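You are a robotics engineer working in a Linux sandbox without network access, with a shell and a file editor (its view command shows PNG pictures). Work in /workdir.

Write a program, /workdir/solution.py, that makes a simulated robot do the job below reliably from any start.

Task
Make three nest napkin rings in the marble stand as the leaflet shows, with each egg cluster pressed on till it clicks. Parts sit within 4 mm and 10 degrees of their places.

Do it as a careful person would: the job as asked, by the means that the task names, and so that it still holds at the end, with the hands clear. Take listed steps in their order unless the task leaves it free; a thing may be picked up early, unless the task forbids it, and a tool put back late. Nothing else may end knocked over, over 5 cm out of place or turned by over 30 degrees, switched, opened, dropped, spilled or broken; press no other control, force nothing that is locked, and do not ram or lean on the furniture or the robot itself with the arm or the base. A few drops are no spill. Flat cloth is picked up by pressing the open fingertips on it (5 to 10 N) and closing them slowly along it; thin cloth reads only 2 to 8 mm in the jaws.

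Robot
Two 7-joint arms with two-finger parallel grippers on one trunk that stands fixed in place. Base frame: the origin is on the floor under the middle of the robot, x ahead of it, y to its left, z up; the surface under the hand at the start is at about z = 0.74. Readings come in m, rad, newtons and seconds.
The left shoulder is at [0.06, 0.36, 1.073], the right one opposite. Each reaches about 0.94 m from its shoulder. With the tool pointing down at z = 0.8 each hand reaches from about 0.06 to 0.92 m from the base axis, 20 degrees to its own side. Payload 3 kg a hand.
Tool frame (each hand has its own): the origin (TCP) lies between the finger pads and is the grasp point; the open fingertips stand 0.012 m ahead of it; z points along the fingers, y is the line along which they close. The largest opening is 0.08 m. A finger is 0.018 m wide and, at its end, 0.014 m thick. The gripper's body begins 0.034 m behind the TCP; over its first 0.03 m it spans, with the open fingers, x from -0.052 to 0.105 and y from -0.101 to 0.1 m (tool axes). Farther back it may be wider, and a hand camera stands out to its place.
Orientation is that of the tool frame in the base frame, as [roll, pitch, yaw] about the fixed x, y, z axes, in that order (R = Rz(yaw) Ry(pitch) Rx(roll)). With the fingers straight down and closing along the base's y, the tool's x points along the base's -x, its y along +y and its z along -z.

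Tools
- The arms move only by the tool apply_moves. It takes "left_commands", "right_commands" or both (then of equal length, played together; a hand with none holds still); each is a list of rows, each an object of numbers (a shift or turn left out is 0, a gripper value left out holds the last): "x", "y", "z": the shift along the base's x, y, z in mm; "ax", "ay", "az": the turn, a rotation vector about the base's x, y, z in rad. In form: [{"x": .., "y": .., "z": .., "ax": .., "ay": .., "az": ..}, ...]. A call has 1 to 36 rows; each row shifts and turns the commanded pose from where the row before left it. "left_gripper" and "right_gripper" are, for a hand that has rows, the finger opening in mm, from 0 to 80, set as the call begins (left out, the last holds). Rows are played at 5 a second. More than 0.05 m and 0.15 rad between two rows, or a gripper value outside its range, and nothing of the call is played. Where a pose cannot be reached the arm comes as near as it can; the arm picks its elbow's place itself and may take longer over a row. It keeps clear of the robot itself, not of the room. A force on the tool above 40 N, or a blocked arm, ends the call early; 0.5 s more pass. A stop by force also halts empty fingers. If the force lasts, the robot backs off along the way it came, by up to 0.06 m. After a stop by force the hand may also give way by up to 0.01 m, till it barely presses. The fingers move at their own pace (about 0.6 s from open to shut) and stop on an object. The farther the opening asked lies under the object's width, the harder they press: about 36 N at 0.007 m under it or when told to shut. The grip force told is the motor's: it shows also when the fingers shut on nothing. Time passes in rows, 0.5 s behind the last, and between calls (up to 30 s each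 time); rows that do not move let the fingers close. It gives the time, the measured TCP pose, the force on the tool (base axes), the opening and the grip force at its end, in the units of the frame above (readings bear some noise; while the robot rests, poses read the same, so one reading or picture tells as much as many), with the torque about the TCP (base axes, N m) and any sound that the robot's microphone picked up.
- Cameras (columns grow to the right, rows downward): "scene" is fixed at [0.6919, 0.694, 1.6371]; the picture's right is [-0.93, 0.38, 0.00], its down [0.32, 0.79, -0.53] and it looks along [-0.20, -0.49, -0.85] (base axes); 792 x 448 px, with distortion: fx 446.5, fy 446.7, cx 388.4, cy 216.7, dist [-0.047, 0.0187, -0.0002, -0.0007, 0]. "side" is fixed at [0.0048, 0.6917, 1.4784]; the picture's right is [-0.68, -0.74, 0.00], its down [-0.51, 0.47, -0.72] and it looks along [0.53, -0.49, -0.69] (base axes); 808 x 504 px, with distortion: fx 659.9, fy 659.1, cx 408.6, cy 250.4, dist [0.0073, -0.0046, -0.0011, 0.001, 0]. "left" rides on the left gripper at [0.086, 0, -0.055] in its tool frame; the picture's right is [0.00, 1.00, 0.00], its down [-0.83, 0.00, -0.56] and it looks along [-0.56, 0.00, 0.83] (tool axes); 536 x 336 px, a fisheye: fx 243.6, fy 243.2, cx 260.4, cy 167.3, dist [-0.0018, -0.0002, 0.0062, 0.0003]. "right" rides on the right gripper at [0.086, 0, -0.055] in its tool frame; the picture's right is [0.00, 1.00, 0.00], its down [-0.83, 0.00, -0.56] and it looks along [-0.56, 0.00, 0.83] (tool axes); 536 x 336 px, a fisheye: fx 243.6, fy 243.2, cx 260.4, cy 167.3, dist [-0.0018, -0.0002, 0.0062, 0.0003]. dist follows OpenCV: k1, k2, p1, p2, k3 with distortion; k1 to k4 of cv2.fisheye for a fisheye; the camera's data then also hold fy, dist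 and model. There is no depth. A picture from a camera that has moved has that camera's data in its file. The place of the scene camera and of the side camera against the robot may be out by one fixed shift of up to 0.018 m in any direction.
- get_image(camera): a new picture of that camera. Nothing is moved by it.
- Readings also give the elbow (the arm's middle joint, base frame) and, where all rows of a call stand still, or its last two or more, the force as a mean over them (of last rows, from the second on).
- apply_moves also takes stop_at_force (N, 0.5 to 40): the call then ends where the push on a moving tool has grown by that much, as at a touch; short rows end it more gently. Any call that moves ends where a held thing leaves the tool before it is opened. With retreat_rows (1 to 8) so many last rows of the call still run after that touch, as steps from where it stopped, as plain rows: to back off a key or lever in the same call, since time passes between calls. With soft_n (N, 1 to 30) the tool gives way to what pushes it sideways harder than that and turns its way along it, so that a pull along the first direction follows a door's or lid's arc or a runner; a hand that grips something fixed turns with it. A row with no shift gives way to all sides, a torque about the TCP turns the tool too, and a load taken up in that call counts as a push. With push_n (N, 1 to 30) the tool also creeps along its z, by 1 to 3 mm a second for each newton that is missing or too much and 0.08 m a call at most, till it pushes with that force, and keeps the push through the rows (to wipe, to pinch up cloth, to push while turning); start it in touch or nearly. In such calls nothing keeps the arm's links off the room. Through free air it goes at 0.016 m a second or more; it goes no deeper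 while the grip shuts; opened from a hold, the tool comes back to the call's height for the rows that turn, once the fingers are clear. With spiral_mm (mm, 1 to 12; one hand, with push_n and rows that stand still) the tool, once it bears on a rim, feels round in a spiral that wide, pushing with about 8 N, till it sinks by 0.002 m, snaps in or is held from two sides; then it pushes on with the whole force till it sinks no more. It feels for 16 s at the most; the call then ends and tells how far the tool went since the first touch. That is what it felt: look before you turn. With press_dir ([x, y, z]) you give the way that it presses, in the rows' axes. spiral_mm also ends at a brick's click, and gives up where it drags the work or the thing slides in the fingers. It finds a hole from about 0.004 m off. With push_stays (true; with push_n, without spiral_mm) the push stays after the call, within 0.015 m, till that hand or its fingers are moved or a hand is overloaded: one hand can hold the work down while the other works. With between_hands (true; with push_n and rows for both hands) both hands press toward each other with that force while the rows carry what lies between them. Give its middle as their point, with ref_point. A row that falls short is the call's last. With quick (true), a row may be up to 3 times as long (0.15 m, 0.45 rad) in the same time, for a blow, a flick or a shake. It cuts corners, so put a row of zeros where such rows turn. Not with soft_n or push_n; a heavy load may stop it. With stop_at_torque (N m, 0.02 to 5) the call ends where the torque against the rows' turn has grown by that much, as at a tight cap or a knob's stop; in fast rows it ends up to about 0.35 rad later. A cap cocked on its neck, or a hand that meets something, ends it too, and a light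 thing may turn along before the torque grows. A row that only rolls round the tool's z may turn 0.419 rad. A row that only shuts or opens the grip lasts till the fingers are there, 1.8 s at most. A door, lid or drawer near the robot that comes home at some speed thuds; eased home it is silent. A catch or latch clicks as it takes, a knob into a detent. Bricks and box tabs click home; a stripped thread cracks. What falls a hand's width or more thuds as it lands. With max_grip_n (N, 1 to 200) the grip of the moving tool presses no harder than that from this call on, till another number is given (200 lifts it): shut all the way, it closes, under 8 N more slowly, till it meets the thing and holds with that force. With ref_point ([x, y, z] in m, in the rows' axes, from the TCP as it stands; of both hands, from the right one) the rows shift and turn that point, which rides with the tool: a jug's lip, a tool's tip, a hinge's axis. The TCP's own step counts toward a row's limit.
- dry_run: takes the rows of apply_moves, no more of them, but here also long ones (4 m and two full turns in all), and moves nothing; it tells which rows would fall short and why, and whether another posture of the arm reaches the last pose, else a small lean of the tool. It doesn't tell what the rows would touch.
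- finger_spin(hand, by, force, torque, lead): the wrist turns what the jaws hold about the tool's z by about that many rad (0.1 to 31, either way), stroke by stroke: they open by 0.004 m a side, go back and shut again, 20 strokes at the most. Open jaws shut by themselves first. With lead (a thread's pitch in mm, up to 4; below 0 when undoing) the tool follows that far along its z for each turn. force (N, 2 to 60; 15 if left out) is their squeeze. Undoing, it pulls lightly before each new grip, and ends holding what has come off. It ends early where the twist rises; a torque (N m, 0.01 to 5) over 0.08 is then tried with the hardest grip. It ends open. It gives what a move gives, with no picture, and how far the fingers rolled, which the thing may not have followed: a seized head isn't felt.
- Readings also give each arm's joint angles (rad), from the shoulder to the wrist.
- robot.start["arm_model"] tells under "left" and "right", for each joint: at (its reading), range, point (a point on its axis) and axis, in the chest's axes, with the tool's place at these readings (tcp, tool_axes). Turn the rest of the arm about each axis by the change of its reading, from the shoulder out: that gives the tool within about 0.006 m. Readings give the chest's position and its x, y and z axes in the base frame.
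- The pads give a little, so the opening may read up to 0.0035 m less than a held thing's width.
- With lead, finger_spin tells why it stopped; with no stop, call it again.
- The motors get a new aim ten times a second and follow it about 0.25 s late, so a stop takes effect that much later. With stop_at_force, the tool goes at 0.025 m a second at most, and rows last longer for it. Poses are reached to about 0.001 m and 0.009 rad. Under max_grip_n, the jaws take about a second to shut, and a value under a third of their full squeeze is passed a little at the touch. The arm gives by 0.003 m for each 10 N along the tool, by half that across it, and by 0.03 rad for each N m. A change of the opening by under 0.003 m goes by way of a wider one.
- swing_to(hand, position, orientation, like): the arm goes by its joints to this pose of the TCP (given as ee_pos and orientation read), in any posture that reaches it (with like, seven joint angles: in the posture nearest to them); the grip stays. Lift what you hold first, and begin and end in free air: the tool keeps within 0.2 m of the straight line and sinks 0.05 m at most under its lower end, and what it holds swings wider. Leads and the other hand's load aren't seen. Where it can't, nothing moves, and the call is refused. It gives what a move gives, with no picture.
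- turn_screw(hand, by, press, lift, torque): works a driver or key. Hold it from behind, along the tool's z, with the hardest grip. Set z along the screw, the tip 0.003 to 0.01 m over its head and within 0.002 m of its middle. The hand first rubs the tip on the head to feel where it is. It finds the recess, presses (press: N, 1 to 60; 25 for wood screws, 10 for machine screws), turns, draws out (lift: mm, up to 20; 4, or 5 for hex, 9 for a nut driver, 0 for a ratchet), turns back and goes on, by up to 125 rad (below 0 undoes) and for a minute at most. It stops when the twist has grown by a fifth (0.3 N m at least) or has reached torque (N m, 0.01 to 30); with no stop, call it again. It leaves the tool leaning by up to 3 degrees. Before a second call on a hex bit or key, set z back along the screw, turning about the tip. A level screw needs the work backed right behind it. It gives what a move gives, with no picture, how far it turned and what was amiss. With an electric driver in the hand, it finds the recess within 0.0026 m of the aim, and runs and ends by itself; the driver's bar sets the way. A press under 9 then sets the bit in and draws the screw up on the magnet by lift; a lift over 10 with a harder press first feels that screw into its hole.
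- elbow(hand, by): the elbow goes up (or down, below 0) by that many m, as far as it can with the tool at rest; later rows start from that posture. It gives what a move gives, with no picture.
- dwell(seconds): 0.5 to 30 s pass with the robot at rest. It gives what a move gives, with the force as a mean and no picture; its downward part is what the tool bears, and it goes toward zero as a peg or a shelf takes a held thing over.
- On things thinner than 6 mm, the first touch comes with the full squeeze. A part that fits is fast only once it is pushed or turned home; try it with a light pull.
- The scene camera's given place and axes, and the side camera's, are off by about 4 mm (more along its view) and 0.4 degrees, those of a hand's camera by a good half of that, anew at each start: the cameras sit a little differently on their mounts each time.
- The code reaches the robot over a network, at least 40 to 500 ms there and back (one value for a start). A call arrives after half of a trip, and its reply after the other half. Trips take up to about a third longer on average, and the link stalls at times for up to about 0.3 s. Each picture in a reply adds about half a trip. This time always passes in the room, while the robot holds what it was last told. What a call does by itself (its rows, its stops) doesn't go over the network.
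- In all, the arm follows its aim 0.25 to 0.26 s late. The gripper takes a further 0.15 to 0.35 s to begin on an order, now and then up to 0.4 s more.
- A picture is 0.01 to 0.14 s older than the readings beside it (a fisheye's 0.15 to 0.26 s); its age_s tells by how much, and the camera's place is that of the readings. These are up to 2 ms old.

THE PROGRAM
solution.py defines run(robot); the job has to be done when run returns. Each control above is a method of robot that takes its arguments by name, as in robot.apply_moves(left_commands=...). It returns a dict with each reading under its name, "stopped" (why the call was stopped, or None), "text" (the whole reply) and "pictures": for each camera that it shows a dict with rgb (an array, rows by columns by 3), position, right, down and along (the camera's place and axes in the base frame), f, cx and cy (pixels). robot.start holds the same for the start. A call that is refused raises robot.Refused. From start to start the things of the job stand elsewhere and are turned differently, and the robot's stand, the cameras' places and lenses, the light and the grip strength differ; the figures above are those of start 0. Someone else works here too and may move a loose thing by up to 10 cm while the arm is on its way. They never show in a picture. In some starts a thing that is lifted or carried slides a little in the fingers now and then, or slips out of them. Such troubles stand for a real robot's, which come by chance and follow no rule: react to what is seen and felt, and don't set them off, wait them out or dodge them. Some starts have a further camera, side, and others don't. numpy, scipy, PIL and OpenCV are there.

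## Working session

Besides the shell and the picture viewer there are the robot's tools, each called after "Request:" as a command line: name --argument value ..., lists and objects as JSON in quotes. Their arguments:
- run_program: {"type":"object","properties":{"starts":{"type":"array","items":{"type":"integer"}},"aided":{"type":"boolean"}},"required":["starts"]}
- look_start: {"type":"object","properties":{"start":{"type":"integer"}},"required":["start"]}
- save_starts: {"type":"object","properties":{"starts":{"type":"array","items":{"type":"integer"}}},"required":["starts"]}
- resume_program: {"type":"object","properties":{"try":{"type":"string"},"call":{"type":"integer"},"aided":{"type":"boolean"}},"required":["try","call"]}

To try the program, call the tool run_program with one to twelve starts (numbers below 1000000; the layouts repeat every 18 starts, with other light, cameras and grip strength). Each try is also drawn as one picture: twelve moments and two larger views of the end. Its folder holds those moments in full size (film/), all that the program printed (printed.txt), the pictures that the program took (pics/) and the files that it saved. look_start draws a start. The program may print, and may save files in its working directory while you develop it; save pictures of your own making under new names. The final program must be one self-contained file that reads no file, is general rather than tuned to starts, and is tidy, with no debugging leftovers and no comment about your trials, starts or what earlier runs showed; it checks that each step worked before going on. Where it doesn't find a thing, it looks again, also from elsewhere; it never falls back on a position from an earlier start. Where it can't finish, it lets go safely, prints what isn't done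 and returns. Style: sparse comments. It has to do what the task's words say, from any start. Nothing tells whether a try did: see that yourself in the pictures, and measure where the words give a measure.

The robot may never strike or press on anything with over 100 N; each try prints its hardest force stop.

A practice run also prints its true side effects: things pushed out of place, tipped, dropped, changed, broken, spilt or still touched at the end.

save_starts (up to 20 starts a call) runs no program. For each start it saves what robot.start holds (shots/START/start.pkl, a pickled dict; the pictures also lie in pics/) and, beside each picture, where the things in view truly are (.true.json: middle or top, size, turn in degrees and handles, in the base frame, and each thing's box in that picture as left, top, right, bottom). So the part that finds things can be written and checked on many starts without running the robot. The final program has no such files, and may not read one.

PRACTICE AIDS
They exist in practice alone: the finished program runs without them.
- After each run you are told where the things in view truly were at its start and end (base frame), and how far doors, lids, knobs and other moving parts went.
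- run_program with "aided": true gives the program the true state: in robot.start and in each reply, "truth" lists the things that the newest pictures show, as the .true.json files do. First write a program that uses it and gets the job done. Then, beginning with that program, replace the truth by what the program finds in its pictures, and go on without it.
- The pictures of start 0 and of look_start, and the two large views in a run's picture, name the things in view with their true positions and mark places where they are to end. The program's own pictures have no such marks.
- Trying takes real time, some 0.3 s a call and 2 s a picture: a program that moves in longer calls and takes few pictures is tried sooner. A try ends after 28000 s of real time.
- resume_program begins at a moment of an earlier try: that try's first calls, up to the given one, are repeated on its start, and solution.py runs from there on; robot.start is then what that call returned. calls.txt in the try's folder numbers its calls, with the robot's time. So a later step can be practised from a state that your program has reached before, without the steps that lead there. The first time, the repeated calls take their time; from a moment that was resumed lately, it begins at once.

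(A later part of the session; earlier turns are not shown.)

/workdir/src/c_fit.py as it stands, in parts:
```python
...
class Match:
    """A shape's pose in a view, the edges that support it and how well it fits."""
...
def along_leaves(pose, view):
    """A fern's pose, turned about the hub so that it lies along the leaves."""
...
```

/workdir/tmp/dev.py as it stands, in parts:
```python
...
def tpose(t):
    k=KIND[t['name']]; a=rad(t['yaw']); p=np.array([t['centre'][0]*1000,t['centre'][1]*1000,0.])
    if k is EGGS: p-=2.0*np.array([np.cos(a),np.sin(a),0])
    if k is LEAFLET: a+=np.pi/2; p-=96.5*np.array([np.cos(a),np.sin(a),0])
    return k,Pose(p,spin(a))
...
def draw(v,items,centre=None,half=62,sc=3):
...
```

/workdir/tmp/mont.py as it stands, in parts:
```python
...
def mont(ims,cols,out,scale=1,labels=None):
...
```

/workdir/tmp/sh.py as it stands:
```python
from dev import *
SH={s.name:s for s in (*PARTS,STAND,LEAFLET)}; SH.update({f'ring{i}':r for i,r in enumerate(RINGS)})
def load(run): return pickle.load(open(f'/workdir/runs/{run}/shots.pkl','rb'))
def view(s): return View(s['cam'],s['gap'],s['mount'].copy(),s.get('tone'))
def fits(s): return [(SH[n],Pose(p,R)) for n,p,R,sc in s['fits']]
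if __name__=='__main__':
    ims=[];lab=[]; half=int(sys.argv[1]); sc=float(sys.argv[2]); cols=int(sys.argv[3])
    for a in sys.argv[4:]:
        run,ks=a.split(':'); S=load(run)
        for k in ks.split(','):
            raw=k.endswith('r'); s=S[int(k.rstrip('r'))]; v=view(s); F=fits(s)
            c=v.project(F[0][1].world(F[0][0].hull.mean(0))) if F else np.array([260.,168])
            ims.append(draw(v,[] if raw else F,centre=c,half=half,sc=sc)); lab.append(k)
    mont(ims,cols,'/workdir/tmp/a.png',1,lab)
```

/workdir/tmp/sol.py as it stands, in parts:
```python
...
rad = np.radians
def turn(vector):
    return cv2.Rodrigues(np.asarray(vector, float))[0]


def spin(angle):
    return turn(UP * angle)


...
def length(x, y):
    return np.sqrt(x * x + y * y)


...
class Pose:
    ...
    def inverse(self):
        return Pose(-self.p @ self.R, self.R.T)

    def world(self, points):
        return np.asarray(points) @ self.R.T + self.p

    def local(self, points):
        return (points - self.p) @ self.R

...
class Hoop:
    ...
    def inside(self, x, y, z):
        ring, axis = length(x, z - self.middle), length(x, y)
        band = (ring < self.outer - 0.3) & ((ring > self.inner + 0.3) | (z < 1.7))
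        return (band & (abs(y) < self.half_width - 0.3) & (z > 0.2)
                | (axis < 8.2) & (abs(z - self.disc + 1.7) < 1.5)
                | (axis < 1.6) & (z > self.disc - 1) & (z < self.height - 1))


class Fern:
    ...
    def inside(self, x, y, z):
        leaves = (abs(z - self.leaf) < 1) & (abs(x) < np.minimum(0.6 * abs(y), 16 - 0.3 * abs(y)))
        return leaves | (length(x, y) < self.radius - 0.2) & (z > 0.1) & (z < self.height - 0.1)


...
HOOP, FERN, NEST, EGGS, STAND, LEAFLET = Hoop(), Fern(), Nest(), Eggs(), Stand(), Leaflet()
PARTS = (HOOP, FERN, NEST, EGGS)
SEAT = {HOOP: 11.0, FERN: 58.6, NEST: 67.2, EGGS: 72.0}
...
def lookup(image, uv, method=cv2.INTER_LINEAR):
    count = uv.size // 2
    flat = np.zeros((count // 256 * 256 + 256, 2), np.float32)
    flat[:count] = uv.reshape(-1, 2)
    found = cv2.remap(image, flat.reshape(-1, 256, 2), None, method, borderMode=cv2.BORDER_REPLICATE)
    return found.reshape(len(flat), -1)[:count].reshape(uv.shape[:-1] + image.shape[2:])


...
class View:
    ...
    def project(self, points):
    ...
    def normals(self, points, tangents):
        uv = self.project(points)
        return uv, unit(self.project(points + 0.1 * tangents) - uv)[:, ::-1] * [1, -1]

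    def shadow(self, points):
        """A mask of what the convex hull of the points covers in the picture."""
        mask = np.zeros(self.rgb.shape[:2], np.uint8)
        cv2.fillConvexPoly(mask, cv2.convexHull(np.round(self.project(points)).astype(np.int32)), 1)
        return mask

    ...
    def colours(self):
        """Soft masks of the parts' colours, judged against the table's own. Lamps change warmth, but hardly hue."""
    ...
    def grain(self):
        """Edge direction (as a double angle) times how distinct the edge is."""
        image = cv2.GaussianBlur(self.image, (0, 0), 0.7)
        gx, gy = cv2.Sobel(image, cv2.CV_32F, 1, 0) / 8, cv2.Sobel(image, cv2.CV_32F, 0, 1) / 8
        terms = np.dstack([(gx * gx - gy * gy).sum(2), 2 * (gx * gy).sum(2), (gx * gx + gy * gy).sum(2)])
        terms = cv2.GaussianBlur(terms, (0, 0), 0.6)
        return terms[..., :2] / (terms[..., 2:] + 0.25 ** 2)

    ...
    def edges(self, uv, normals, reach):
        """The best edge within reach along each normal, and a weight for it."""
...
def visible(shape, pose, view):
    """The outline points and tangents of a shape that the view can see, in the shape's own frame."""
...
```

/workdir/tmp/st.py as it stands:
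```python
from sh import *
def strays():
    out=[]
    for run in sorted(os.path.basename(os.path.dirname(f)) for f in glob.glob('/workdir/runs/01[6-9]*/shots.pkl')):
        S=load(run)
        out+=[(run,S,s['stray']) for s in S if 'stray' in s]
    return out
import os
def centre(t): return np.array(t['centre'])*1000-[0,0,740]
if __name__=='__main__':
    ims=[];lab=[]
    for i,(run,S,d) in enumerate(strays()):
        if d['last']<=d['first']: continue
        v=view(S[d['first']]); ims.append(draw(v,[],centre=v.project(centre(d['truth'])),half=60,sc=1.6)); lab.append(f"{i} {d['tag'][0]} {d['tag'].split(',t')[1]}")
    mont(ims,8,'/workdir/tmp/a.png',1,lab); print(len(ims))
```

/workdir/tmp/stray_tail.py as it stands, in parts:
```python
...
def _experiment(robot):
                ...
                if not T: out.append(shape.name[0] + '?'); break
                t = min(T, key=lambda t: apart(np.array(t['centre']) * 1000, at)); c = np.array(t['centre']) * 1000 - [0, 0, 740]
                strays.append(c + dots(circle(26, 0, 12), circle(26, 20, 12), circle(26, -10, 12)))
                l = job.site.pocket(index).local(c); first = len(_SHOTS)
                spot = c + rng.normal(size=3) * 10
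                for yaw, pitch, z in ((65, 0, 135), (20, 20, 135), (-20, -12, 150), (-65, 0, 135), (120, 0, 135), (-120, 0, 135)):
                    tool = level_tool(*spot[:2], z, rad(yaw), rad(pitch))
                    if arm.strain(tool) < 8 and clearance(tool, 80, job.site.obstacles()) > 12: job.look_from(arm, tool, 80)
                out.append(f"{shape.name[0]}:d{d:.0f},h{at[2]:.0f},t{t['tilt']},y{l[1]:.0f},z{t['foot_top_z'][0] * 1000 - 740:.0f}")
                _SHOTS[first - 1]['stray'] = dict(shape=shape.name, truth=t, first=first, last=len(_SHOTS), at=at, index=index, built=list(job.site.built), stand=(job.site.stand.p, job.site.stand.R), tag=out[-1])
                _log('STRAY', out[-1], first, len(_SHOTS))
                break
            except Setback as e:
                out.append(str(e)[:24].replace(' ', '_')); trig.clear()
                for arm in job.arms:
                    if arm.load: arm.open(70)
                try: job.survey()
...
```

```bash
cd /workdir
cd tmp && cat > stray.py <<'E'
from st import *
import time
from multiprocessing import Pool
COL={HOOP:'pale',FERN:'green',NEST:'brown',EGGS:'shell'}
def attitudes(shape):
    step=rad(30 if shape is EGGS else 15)
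    for tilt in np.arange(0,(rad(75) if shape is FERN else np.pi)+0.01,step):
        for azimuth in np.linspace(0,2*np.pi,max(1,round(2*np.pi*np.sin(tilt)/step)),endpoint=False):
            for roll in np.arange(0,shape.period-0.01,step) if shape.period else [0]:
                yield spin(azimuth)@turn([tilt,0,0])@spin(roll)
def body(shape):
    x,y,z=np.mgrid[-52:53:1.,-52:53:1.,0.5:67:1.]
    p=np.stack([x,y,z],-1)[shape.inside(x,y,z)]
    keep=[0]; d=np.linalg.norm(p-p[0],axis=1)
    for _ in range(63):
        keep.append(d.argmax()); d=np.minimum(d,np.linalg.norm(p-p[keep[-1]],axis=1))
    return p[keep]
def spread(view):
    a=np.arange(8)*np.pi/4
    return np.array([cv2.GaussianBlur(cv2.dilate(np.float32(view.grain@[np.cos(b),np.sin(b)])*view.clear,np.ones((SP,SP))),(0,0),1.2) for b in a])
SP=5
def refine_m(shape,pose,views,freedom):
    frame=Pose(pose.world(shape.hull.mean(0))); total=np.zeros(6)
    for reach in (5,4,3,2,1.5):
        rows=[]
        for view in views:
            outline=visible(shape,pose,view)
            if len(outline)<12: continue
            points=pose.world(outline[:,:3]); uv,normals=view.normals(points,outline[:,3:]@pose.R.T)
            targets,weights=view.edges(uv,normals,reach)
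            pull=np.stack([((view.project(points+0.1*axis)-uv)*normals).sum(1)*10 for axis in frame.R.T],1)
            rows.append(np.c_[((targets-uv)*normals).sum(1),weights,np.c_[pull,np.cross(frame.local(points),pull)]*freedom])
        if not rows: break
        r=np.vstack(rows); miss,weights,effect=r[:,0],r[:,1],r[:,2:]
        step=np.zeros(6)
        for _ in range(4):
            trust=weights/(1+((miss-effect@step)/(reach/3))**2)
            step=np.linalg.solve(effect.T@(effect*trust[:,None])+np.eye(6),effect.T@(trust*miss)-total)
        total+=step
        pose=frame@Pose(step[:3]*freedom[:3],turn(step[3:]*freedom[3:]))@frame.inverse()@pose
    return pose
def find(shape,views,place,stand,built,known):
    B=body(shape); mid=B.mean(0); B=B-mid
    step=2.5; origin=np.array([place[0]-125,place[1]-125,0.]); G=origin+np.moveaxis(np.mgrid[0:100,0:100,0:64],0,-1)*step
    vol=np.zeros(G.shape[:3],np.float32)
    for v in views:
        own=v.colours[COL[shape]].copy(); e=2*own-1
        for sh,p in known:
            if sh is shape or (shape in (HOOP,EGGS) and sh not in (FERN,NEST)):
                m=cv2.dilate(v.shadow(p.world(sh.hull)),np.ones((5,5)))>0; e[m]=np.minimum(e[m],0)
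        vol+=lookup(np.float32(e*v.clear),v.project(G))/len(views)
    L=stand.local(G[:,:,0]); H=np.where((abs(L[...,0])<147)&(abs(L[...,1])<29),22.,0)
    for x,c in zip(STAND.pockets,built):
        if c==PARTS.index(shape) and c: H[length(L[...,0]-x,L[...,1])<9]=SEAT[shape]
    t=np.arange(-60,61,2.5); XY=np.array([(x,y) for x in t for y in t if length(x,y)<=60]); cell=np.int32(np.round((XY+125)/step))
    fields=[spread(v) for v in views]; cands=[]
    for R in attitudes(shape):
        P=B@R.T; ij=np.int32(np.round(P[:,:2]/step)); flat=(cell@[100,1])[:,None]+ij@[100,1]
        z=(H.ravel()[flat]-P[:,2]).max(1)+0.8
        k=np.clip(np.int32((z[:,None]+P[:,2])/step+0.5),0,63)
        c=vol.ravel()[flat*64+k].mean(1); top=np.argsort(-c)[:40]
        cands.append((c[top[0]],R,np.c_[XY[top]+place[:2],z[top]],c[top]))
    cands.sort(key=lambda x:-x[0]); found=[]
    for _,R,C,c in cands[:300]:
        pose=Pose(C[0]-R@mid,R); e=np.zeros(len(C))
        for v,f in zip(views,fields):
            o=visible(shape,pose,v); n=max(len(o),40)
            if len(o)<5: continue
            pts=pose.world(o[:,:3]); nor=v.normals(pts,o[:,3:]@R.T)[1]; b=np.int32(np.round(np.arctan2(nor[:,1],nor[:,0])*8/np.pi))%8
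            uv=np.int32(np.clip(v.project(pts+(C-C[0])[:,None])+0.5,0,[535,335])); e+=f[b,uv[...,1],uv[...,0]].sum(1)/n/len(views)
        m=e+WC*c; i=m.argmax(); found.append((m[i],Pose(C[i]-R@mid,R)))
    found.sort(key=lambda x:-x[0]); res=[]
    for m,pose in found[:20]:
        fr=np.array([3,3,3,.1,.1,.1]) if shape is not FERN else np.array([3,3,3,.02,.02,.02])
        pose=refine_m(shape,pose,views,fr)
        if shape is FERN: pose=along_leaves(pose,views[0])
        res.append((np.mean([Match(shape,pose,v).score for v in views]),m,pose))
    return sorted(res,key=lambda x:-x[0])
WC=0.5
D=[x for x in strays() if x[2]['last']-x[2]['first']>1]
C0={HOOP:[0,0,33],FERN:[0,0,4.3],NEST:[0,0,6.9],EGGS:[0,0,12.7]}
def one(i):
    run,S,d=D[i]; shape=SH[d['shape']]; V=[view(s) for s in S[d['first']:d['last']]]; c=centre(d['truth']); stand=Pose(*d['stand'])
    known=[(STAND,stand)]+[(p,(stand@Pose([x,0,SEAT[p]]))) for x,n in zip(STAND.pockets,d['built']) for p in PARTS[:n]]
    for t in S[d['first']]['truth']:
        if t['name'] in KIND and KIND[t['name']] is not STAND and np.linalg.norm(centre(t)-c)>8 and (t['foot_top_z'][0]<0.745): known.append(tpose(t))
    rng=np.random.default_rng(i); t0=time.time()
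    r=find(shape,V,c+rng.normal(size=3)*12,stand,d['built'],known); s,m,p=r[0]
    other=[x for x in r if abs(x[2].tilt-p.tilt)>0.3 or np.linalg.norm(x[2].world(C0[shape])-p.world(C0[shape]))>8]
    print(i,d['tag'],len(V),'| err',(p.world(C0[shape])-c).round(0),'tilt',round(np.degrees(p.tilt)),'score %.2f coarse %.2f next %.2f'%(s,m,other[0][0] if other else 0),'%.0fs'%(time.time()-t0),flush=True)
    return i,draw(V[0],[(shape,p)],centre=V[0].project(c),half=60,sc=1.6)
if __name__=='__main__':
    sel=[int(a) for a in sys.argv[1:]] or range(len(D))
    out=Pool(2).map(one,sel,1); mont([o[1] for o in out],8,'/workdir/tmp/a.png',1,[str(o[0]) for o in out])
E
export OMP_NUM_THREADS=1 OPENBLAS_NUM_THREADS=1; timeout 570 python stray.py | sort -n
```

```text
0 e:d40,h96,t93,y-78,z-10 5 | err [-2.  0.  1.] tilt 91 score 0.67 coarse 0.94 next 0.40 6s
1 e:d8,h99,t93,y-150,z-10 5 | err [-2. -2.  1.] tilt 91 score 0.63 coarse 0.98 next 0.41 6s
2 e:d33,h90,t93,y-164,z-10 5 | err [-2.  1.  1.] tilt 90 score 0.65 coarse 1.02 next 0.44 5s
3 f:d27,h102,t180,y-3,z0 5 | err [ 1. -0.  0.] tilt 1 score 0.68 coarse 1.04 next 0.54 7s
4 n:d38,h90,t180,y-105,z0 5 | err [0. 1. 4.] tilt 162 score 0.52 coarse 1.06 next 0.36 5s
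5 e:d25,h37,t1,y-30,z25 5 | err [ 1.  1. -1.] tilt 2 score 0.61 coarse 0.72 next 0.37 5s
6 e:d5,h78,t0,y12,z39 5 | err [-40.   5. -14.] tilt 2 score 0.66 coarse 0.84 next 0.46 5s
7 e:d3,h102,t0,y-125,z0 5 | err [ 2. -1. -1.] tilt 2 score 0.71 coarse 1.01 next 0.54 6s
8 f:d27,h89,t180,y42,z0 5 | err [0. 1. 0.] tilt 1 score 0.65 coarse 0.94 next 0.51 7s
9 n:d3,h101,t0,y73,z0 5 | err [1. 1. 3.] tilt 168 score 0.56 coarse 1.05 next 0.51 5s
10 e:d48,h36,t94,y-64,z-2 5 | err [-1.  1. -1.] tilt 98 score 0.67 coarse 0.95 next 0.44 5s
11 e:d21,h36,t11,y-22,z21 5 | err [-2.  1. -0.] tilt 15 score 0.51 coarse 0.71 next 0.32 5s
12 f:d29,h101,t0,y-1,z23 5 | err [0. 0. 1.] tilt 1 score 0.54 coarse 1.00 next 0.41 7s
13 n:d42,h82,t44,y-46,z-10 5 | err [ 1. -1. -0.] tilt 44 score 0.51 coarse 1.08 next 0.51 4s
14 e:d42,h96,t93,y-0,z-10 5 | err [-1. -1.  1.] tilt 92 score 0.64 coarse 1.11 next 0.43 5s
15 e:d25,h102,t93,y148,z-10 5 | err [-1. -2.  1.] tilt 91 score 0.68 coarse 0.95 next 0.48 5s
16 n:d58,h71,t0,y-70,z0 5 | err [ 2. -1.  3.] tilt 168 score 0.64 coarse 1.11 next 0.56 4s
17 e:d57,h79,t0,y53,z0 5 | err [ 0.  1. -1.] tilt 2 score 0.70 coarse 0.99 next 0.56 5s
18 f:d27,h94,t180,y24,z23 5 | err [-0.  0.  0.] tilt 0 score 0.54 coarse 0.96 next 0.41 6s
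19 n:d9,h95,t0,y-98,z0 5 | err [ 0. -0.  3.] tilt 169 score 0.66 coarse 1.23 next 0.60 4s
20 e:d24,h96,t94,y-71,z-2 4 | err [-0.  0. -2.] tilt 93 score 0.70 coarse 0.90 next 0.43 4s
21 e:d65,h73,t93,y-52,z-10 5 | err [3. 1. 1.] tilt 93 score 0.63 coarse 0.85 next 0.43 5s
22 f:d53,h68,t0,y4,z0 5 | err [ 0. -1.  1.] tilt 0 score 0.71 coarse 1.07 next 0.59 6s
23 n:d63,h78,t0,y65,z0 5 | err [ 1. -1.  3.] tilt 168 score 0.59 coarse 1.11 next 0.55 4s
24 e:d63,h83,t0,y-1,z0 5 | err [-1.  2. -0.] tilt 1 score 0.68 coarse 1.05 next 0.47 5s
25 e:d17,h102,t0,y-135,z0 5 | err [ 3. -1. -1.] tilt 1 score 0.71 coarse 1.09 next 0.47 5s
26 n:d13,h92,t52,y-14,z11 4 | err [-1.  1.  0.] tilt 53 score 0.59 coarse 1.19 next 0.59 4s
27 f:d27,h101,t0,y1,z23 5 | err [ 0. -0. -0.] tilt 0 score 0.66 coarse 1.01 next 0.50 7s
28 n:d43,h90,t0,y-32,z23 5 | err [ 2. -1.  3.] tilt 169 score 0.65 coarse 1.24 next 0.53 4s
29 e:d67,h72,t0,y11,z0 5 | err [-3.  1. -1.] tilt 1 score 0.65 coarse 1.04 next 0.55 5s
30 n:d59,h70,t0,y-68,z0 4 | err [-0. -1.  2.] tilt 167 score 0.62 coarse 1.17 next 0.55 4s
31 e:d4,h101,t93,y-65,z-10 5 | err [-0. -3.  1.] tilt 91 score 0.59 coarse 0.89 next 0.36 5s
32 f:d40,h90,t161,y58,z-5 5 | err [-0. -1. -0.] tilt 28 score 0.58 coarse 1.00 next 0.27 7s
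33 n:d27,h90,t0,y-283,z0 5 | err [1. 1. 3.] tilt 171 score 0.69 coarse 1.20 next 0.61 4s
34 e:d8,h99,t33,y10,z69 5 | err [ 0.  3. -0.] tilt 32 score 0.75 coarse 0.95 next 0.56 5s
35 n:d5,h98,t180,y-70,z0 5 | err [-2.  1.  3.] tilt 167 score 0.50 coarse 1.16 next 0.49 5s
36 e:d29,h88,t93,y-83,z-10 4 | err [-2.  2.  1.] tilt 101 score 0.64 coarse 0.89 next 0.36 4s
37 h:d48,h36,t90,y38,z11 5 | err [ 0. -0.  1.] tilt 93 score 0.64 coarse 0.84 next 0.44 14s
38 h:d73,h78,t90,y18,z34 5 | err [-0. -0. -0.] tilt 89 score 0.72 coarse 0.98 next 0.63 14s
39 h:d63,h27,t75,y55,z19 5 | err [0. 0. 0.] tilt 74 score 0.72 coarse 1.01 next 0.61 16s
40 h:d36,h36,t57,y48,z28 5 | err [ 19.  -2. -13.] tilt 123 score 0.72 coarse 1.06 next 0.71 15s
41 h:d130,h12,t90,y68,z11 5 | err [-0.  1.  0.] tilt 92 score 0.65 coarse 0.94 next 0.51 12s
42 h:d46,h35,t90,y-92,z11 5 | err [-0.  0.  0.] tilt 88 score 0.56 coarse 0.83 next 0.41 12s
43 h:d52,h36,t74,y-52,z20 5 | err [ 0.  0. -1.] tilt 73 score 0.49 coarse 0.87 next 0.35 11s
44 h:d40,h36,t57,y-41,z28 5 | err [-1.  0. -1.] tilt 57 score 0.78 coarse 1.00 next 0.65 11s
45 h:d40,h37,t75,y-51,z19 5 | err [-1.  0. -1.] tilt 75 score 0.72 coarse 0.99 next 0.58 13s
46 h:d64,h30,t75,y54,z19 5 | err [ 0.  0. -0.] tilt 74 score 0.60 coarse 0.93 next 0.53 12s
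47 h:d85,h17,t74,y-51,z20 5 | err [-0. -0. -1.] tilt 74 score 0.56 coarse 0.88 next 0.45 12s
48 h:d40,h35,t35,y39,z34 5 | err [ 14.  -3. -18.] tilt 130 score 0.60 coarse 0.97 next 0.58 12s
49 h:d126,h13,t90,y162,z11 5 | err [ 1.  1. -0.] tilt 90 score 0.64 coarse 1.01 next 0.50 12s
50 h:d194,h24,t90,y186,z11 5 | err [ 0.  0. -0.] tilt 90 score 0.64 coarse 0.95 next 0.46 12s
```

View /workdir/tmp/a.png

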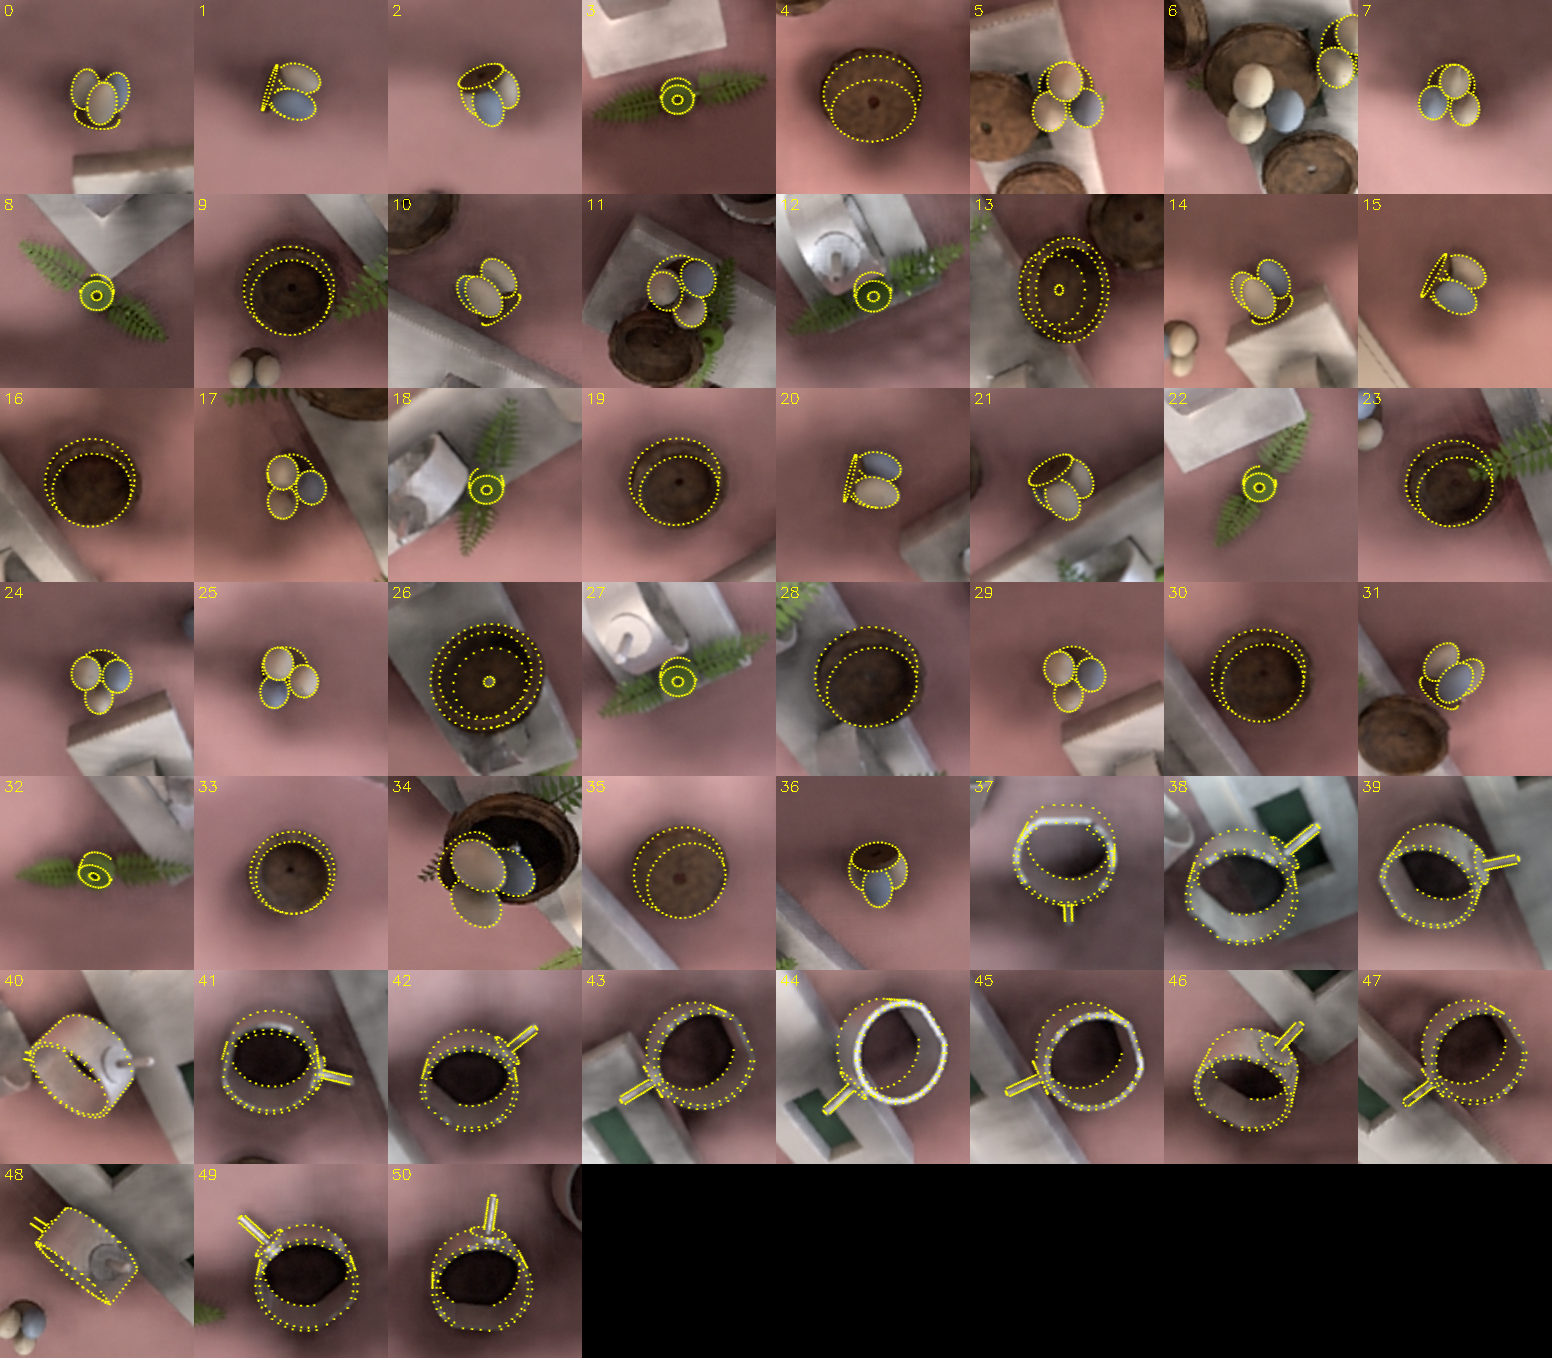

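```bash
cd /workdir; wc -l src/*.py; cat build.sh
```

```text
  299 src/a_shapes.py
  155 src/b_view.py
  161 src/c_fit.py
  114 src/d_find.py
  177 src/e_arm.py
  118 src/f_site.py
  277 src/g_job.py
   61 src/z_dev.py
 1362 total
#!/bin/sh
cd /workdir
if [ "$1" = final ]; then cat src/[a-y]_*.py > solution.py; else cat src/*.py > solution.py; fi
python -c "import ast;ast.parse(open('solution.py').read())" && wc -l solution.py
```

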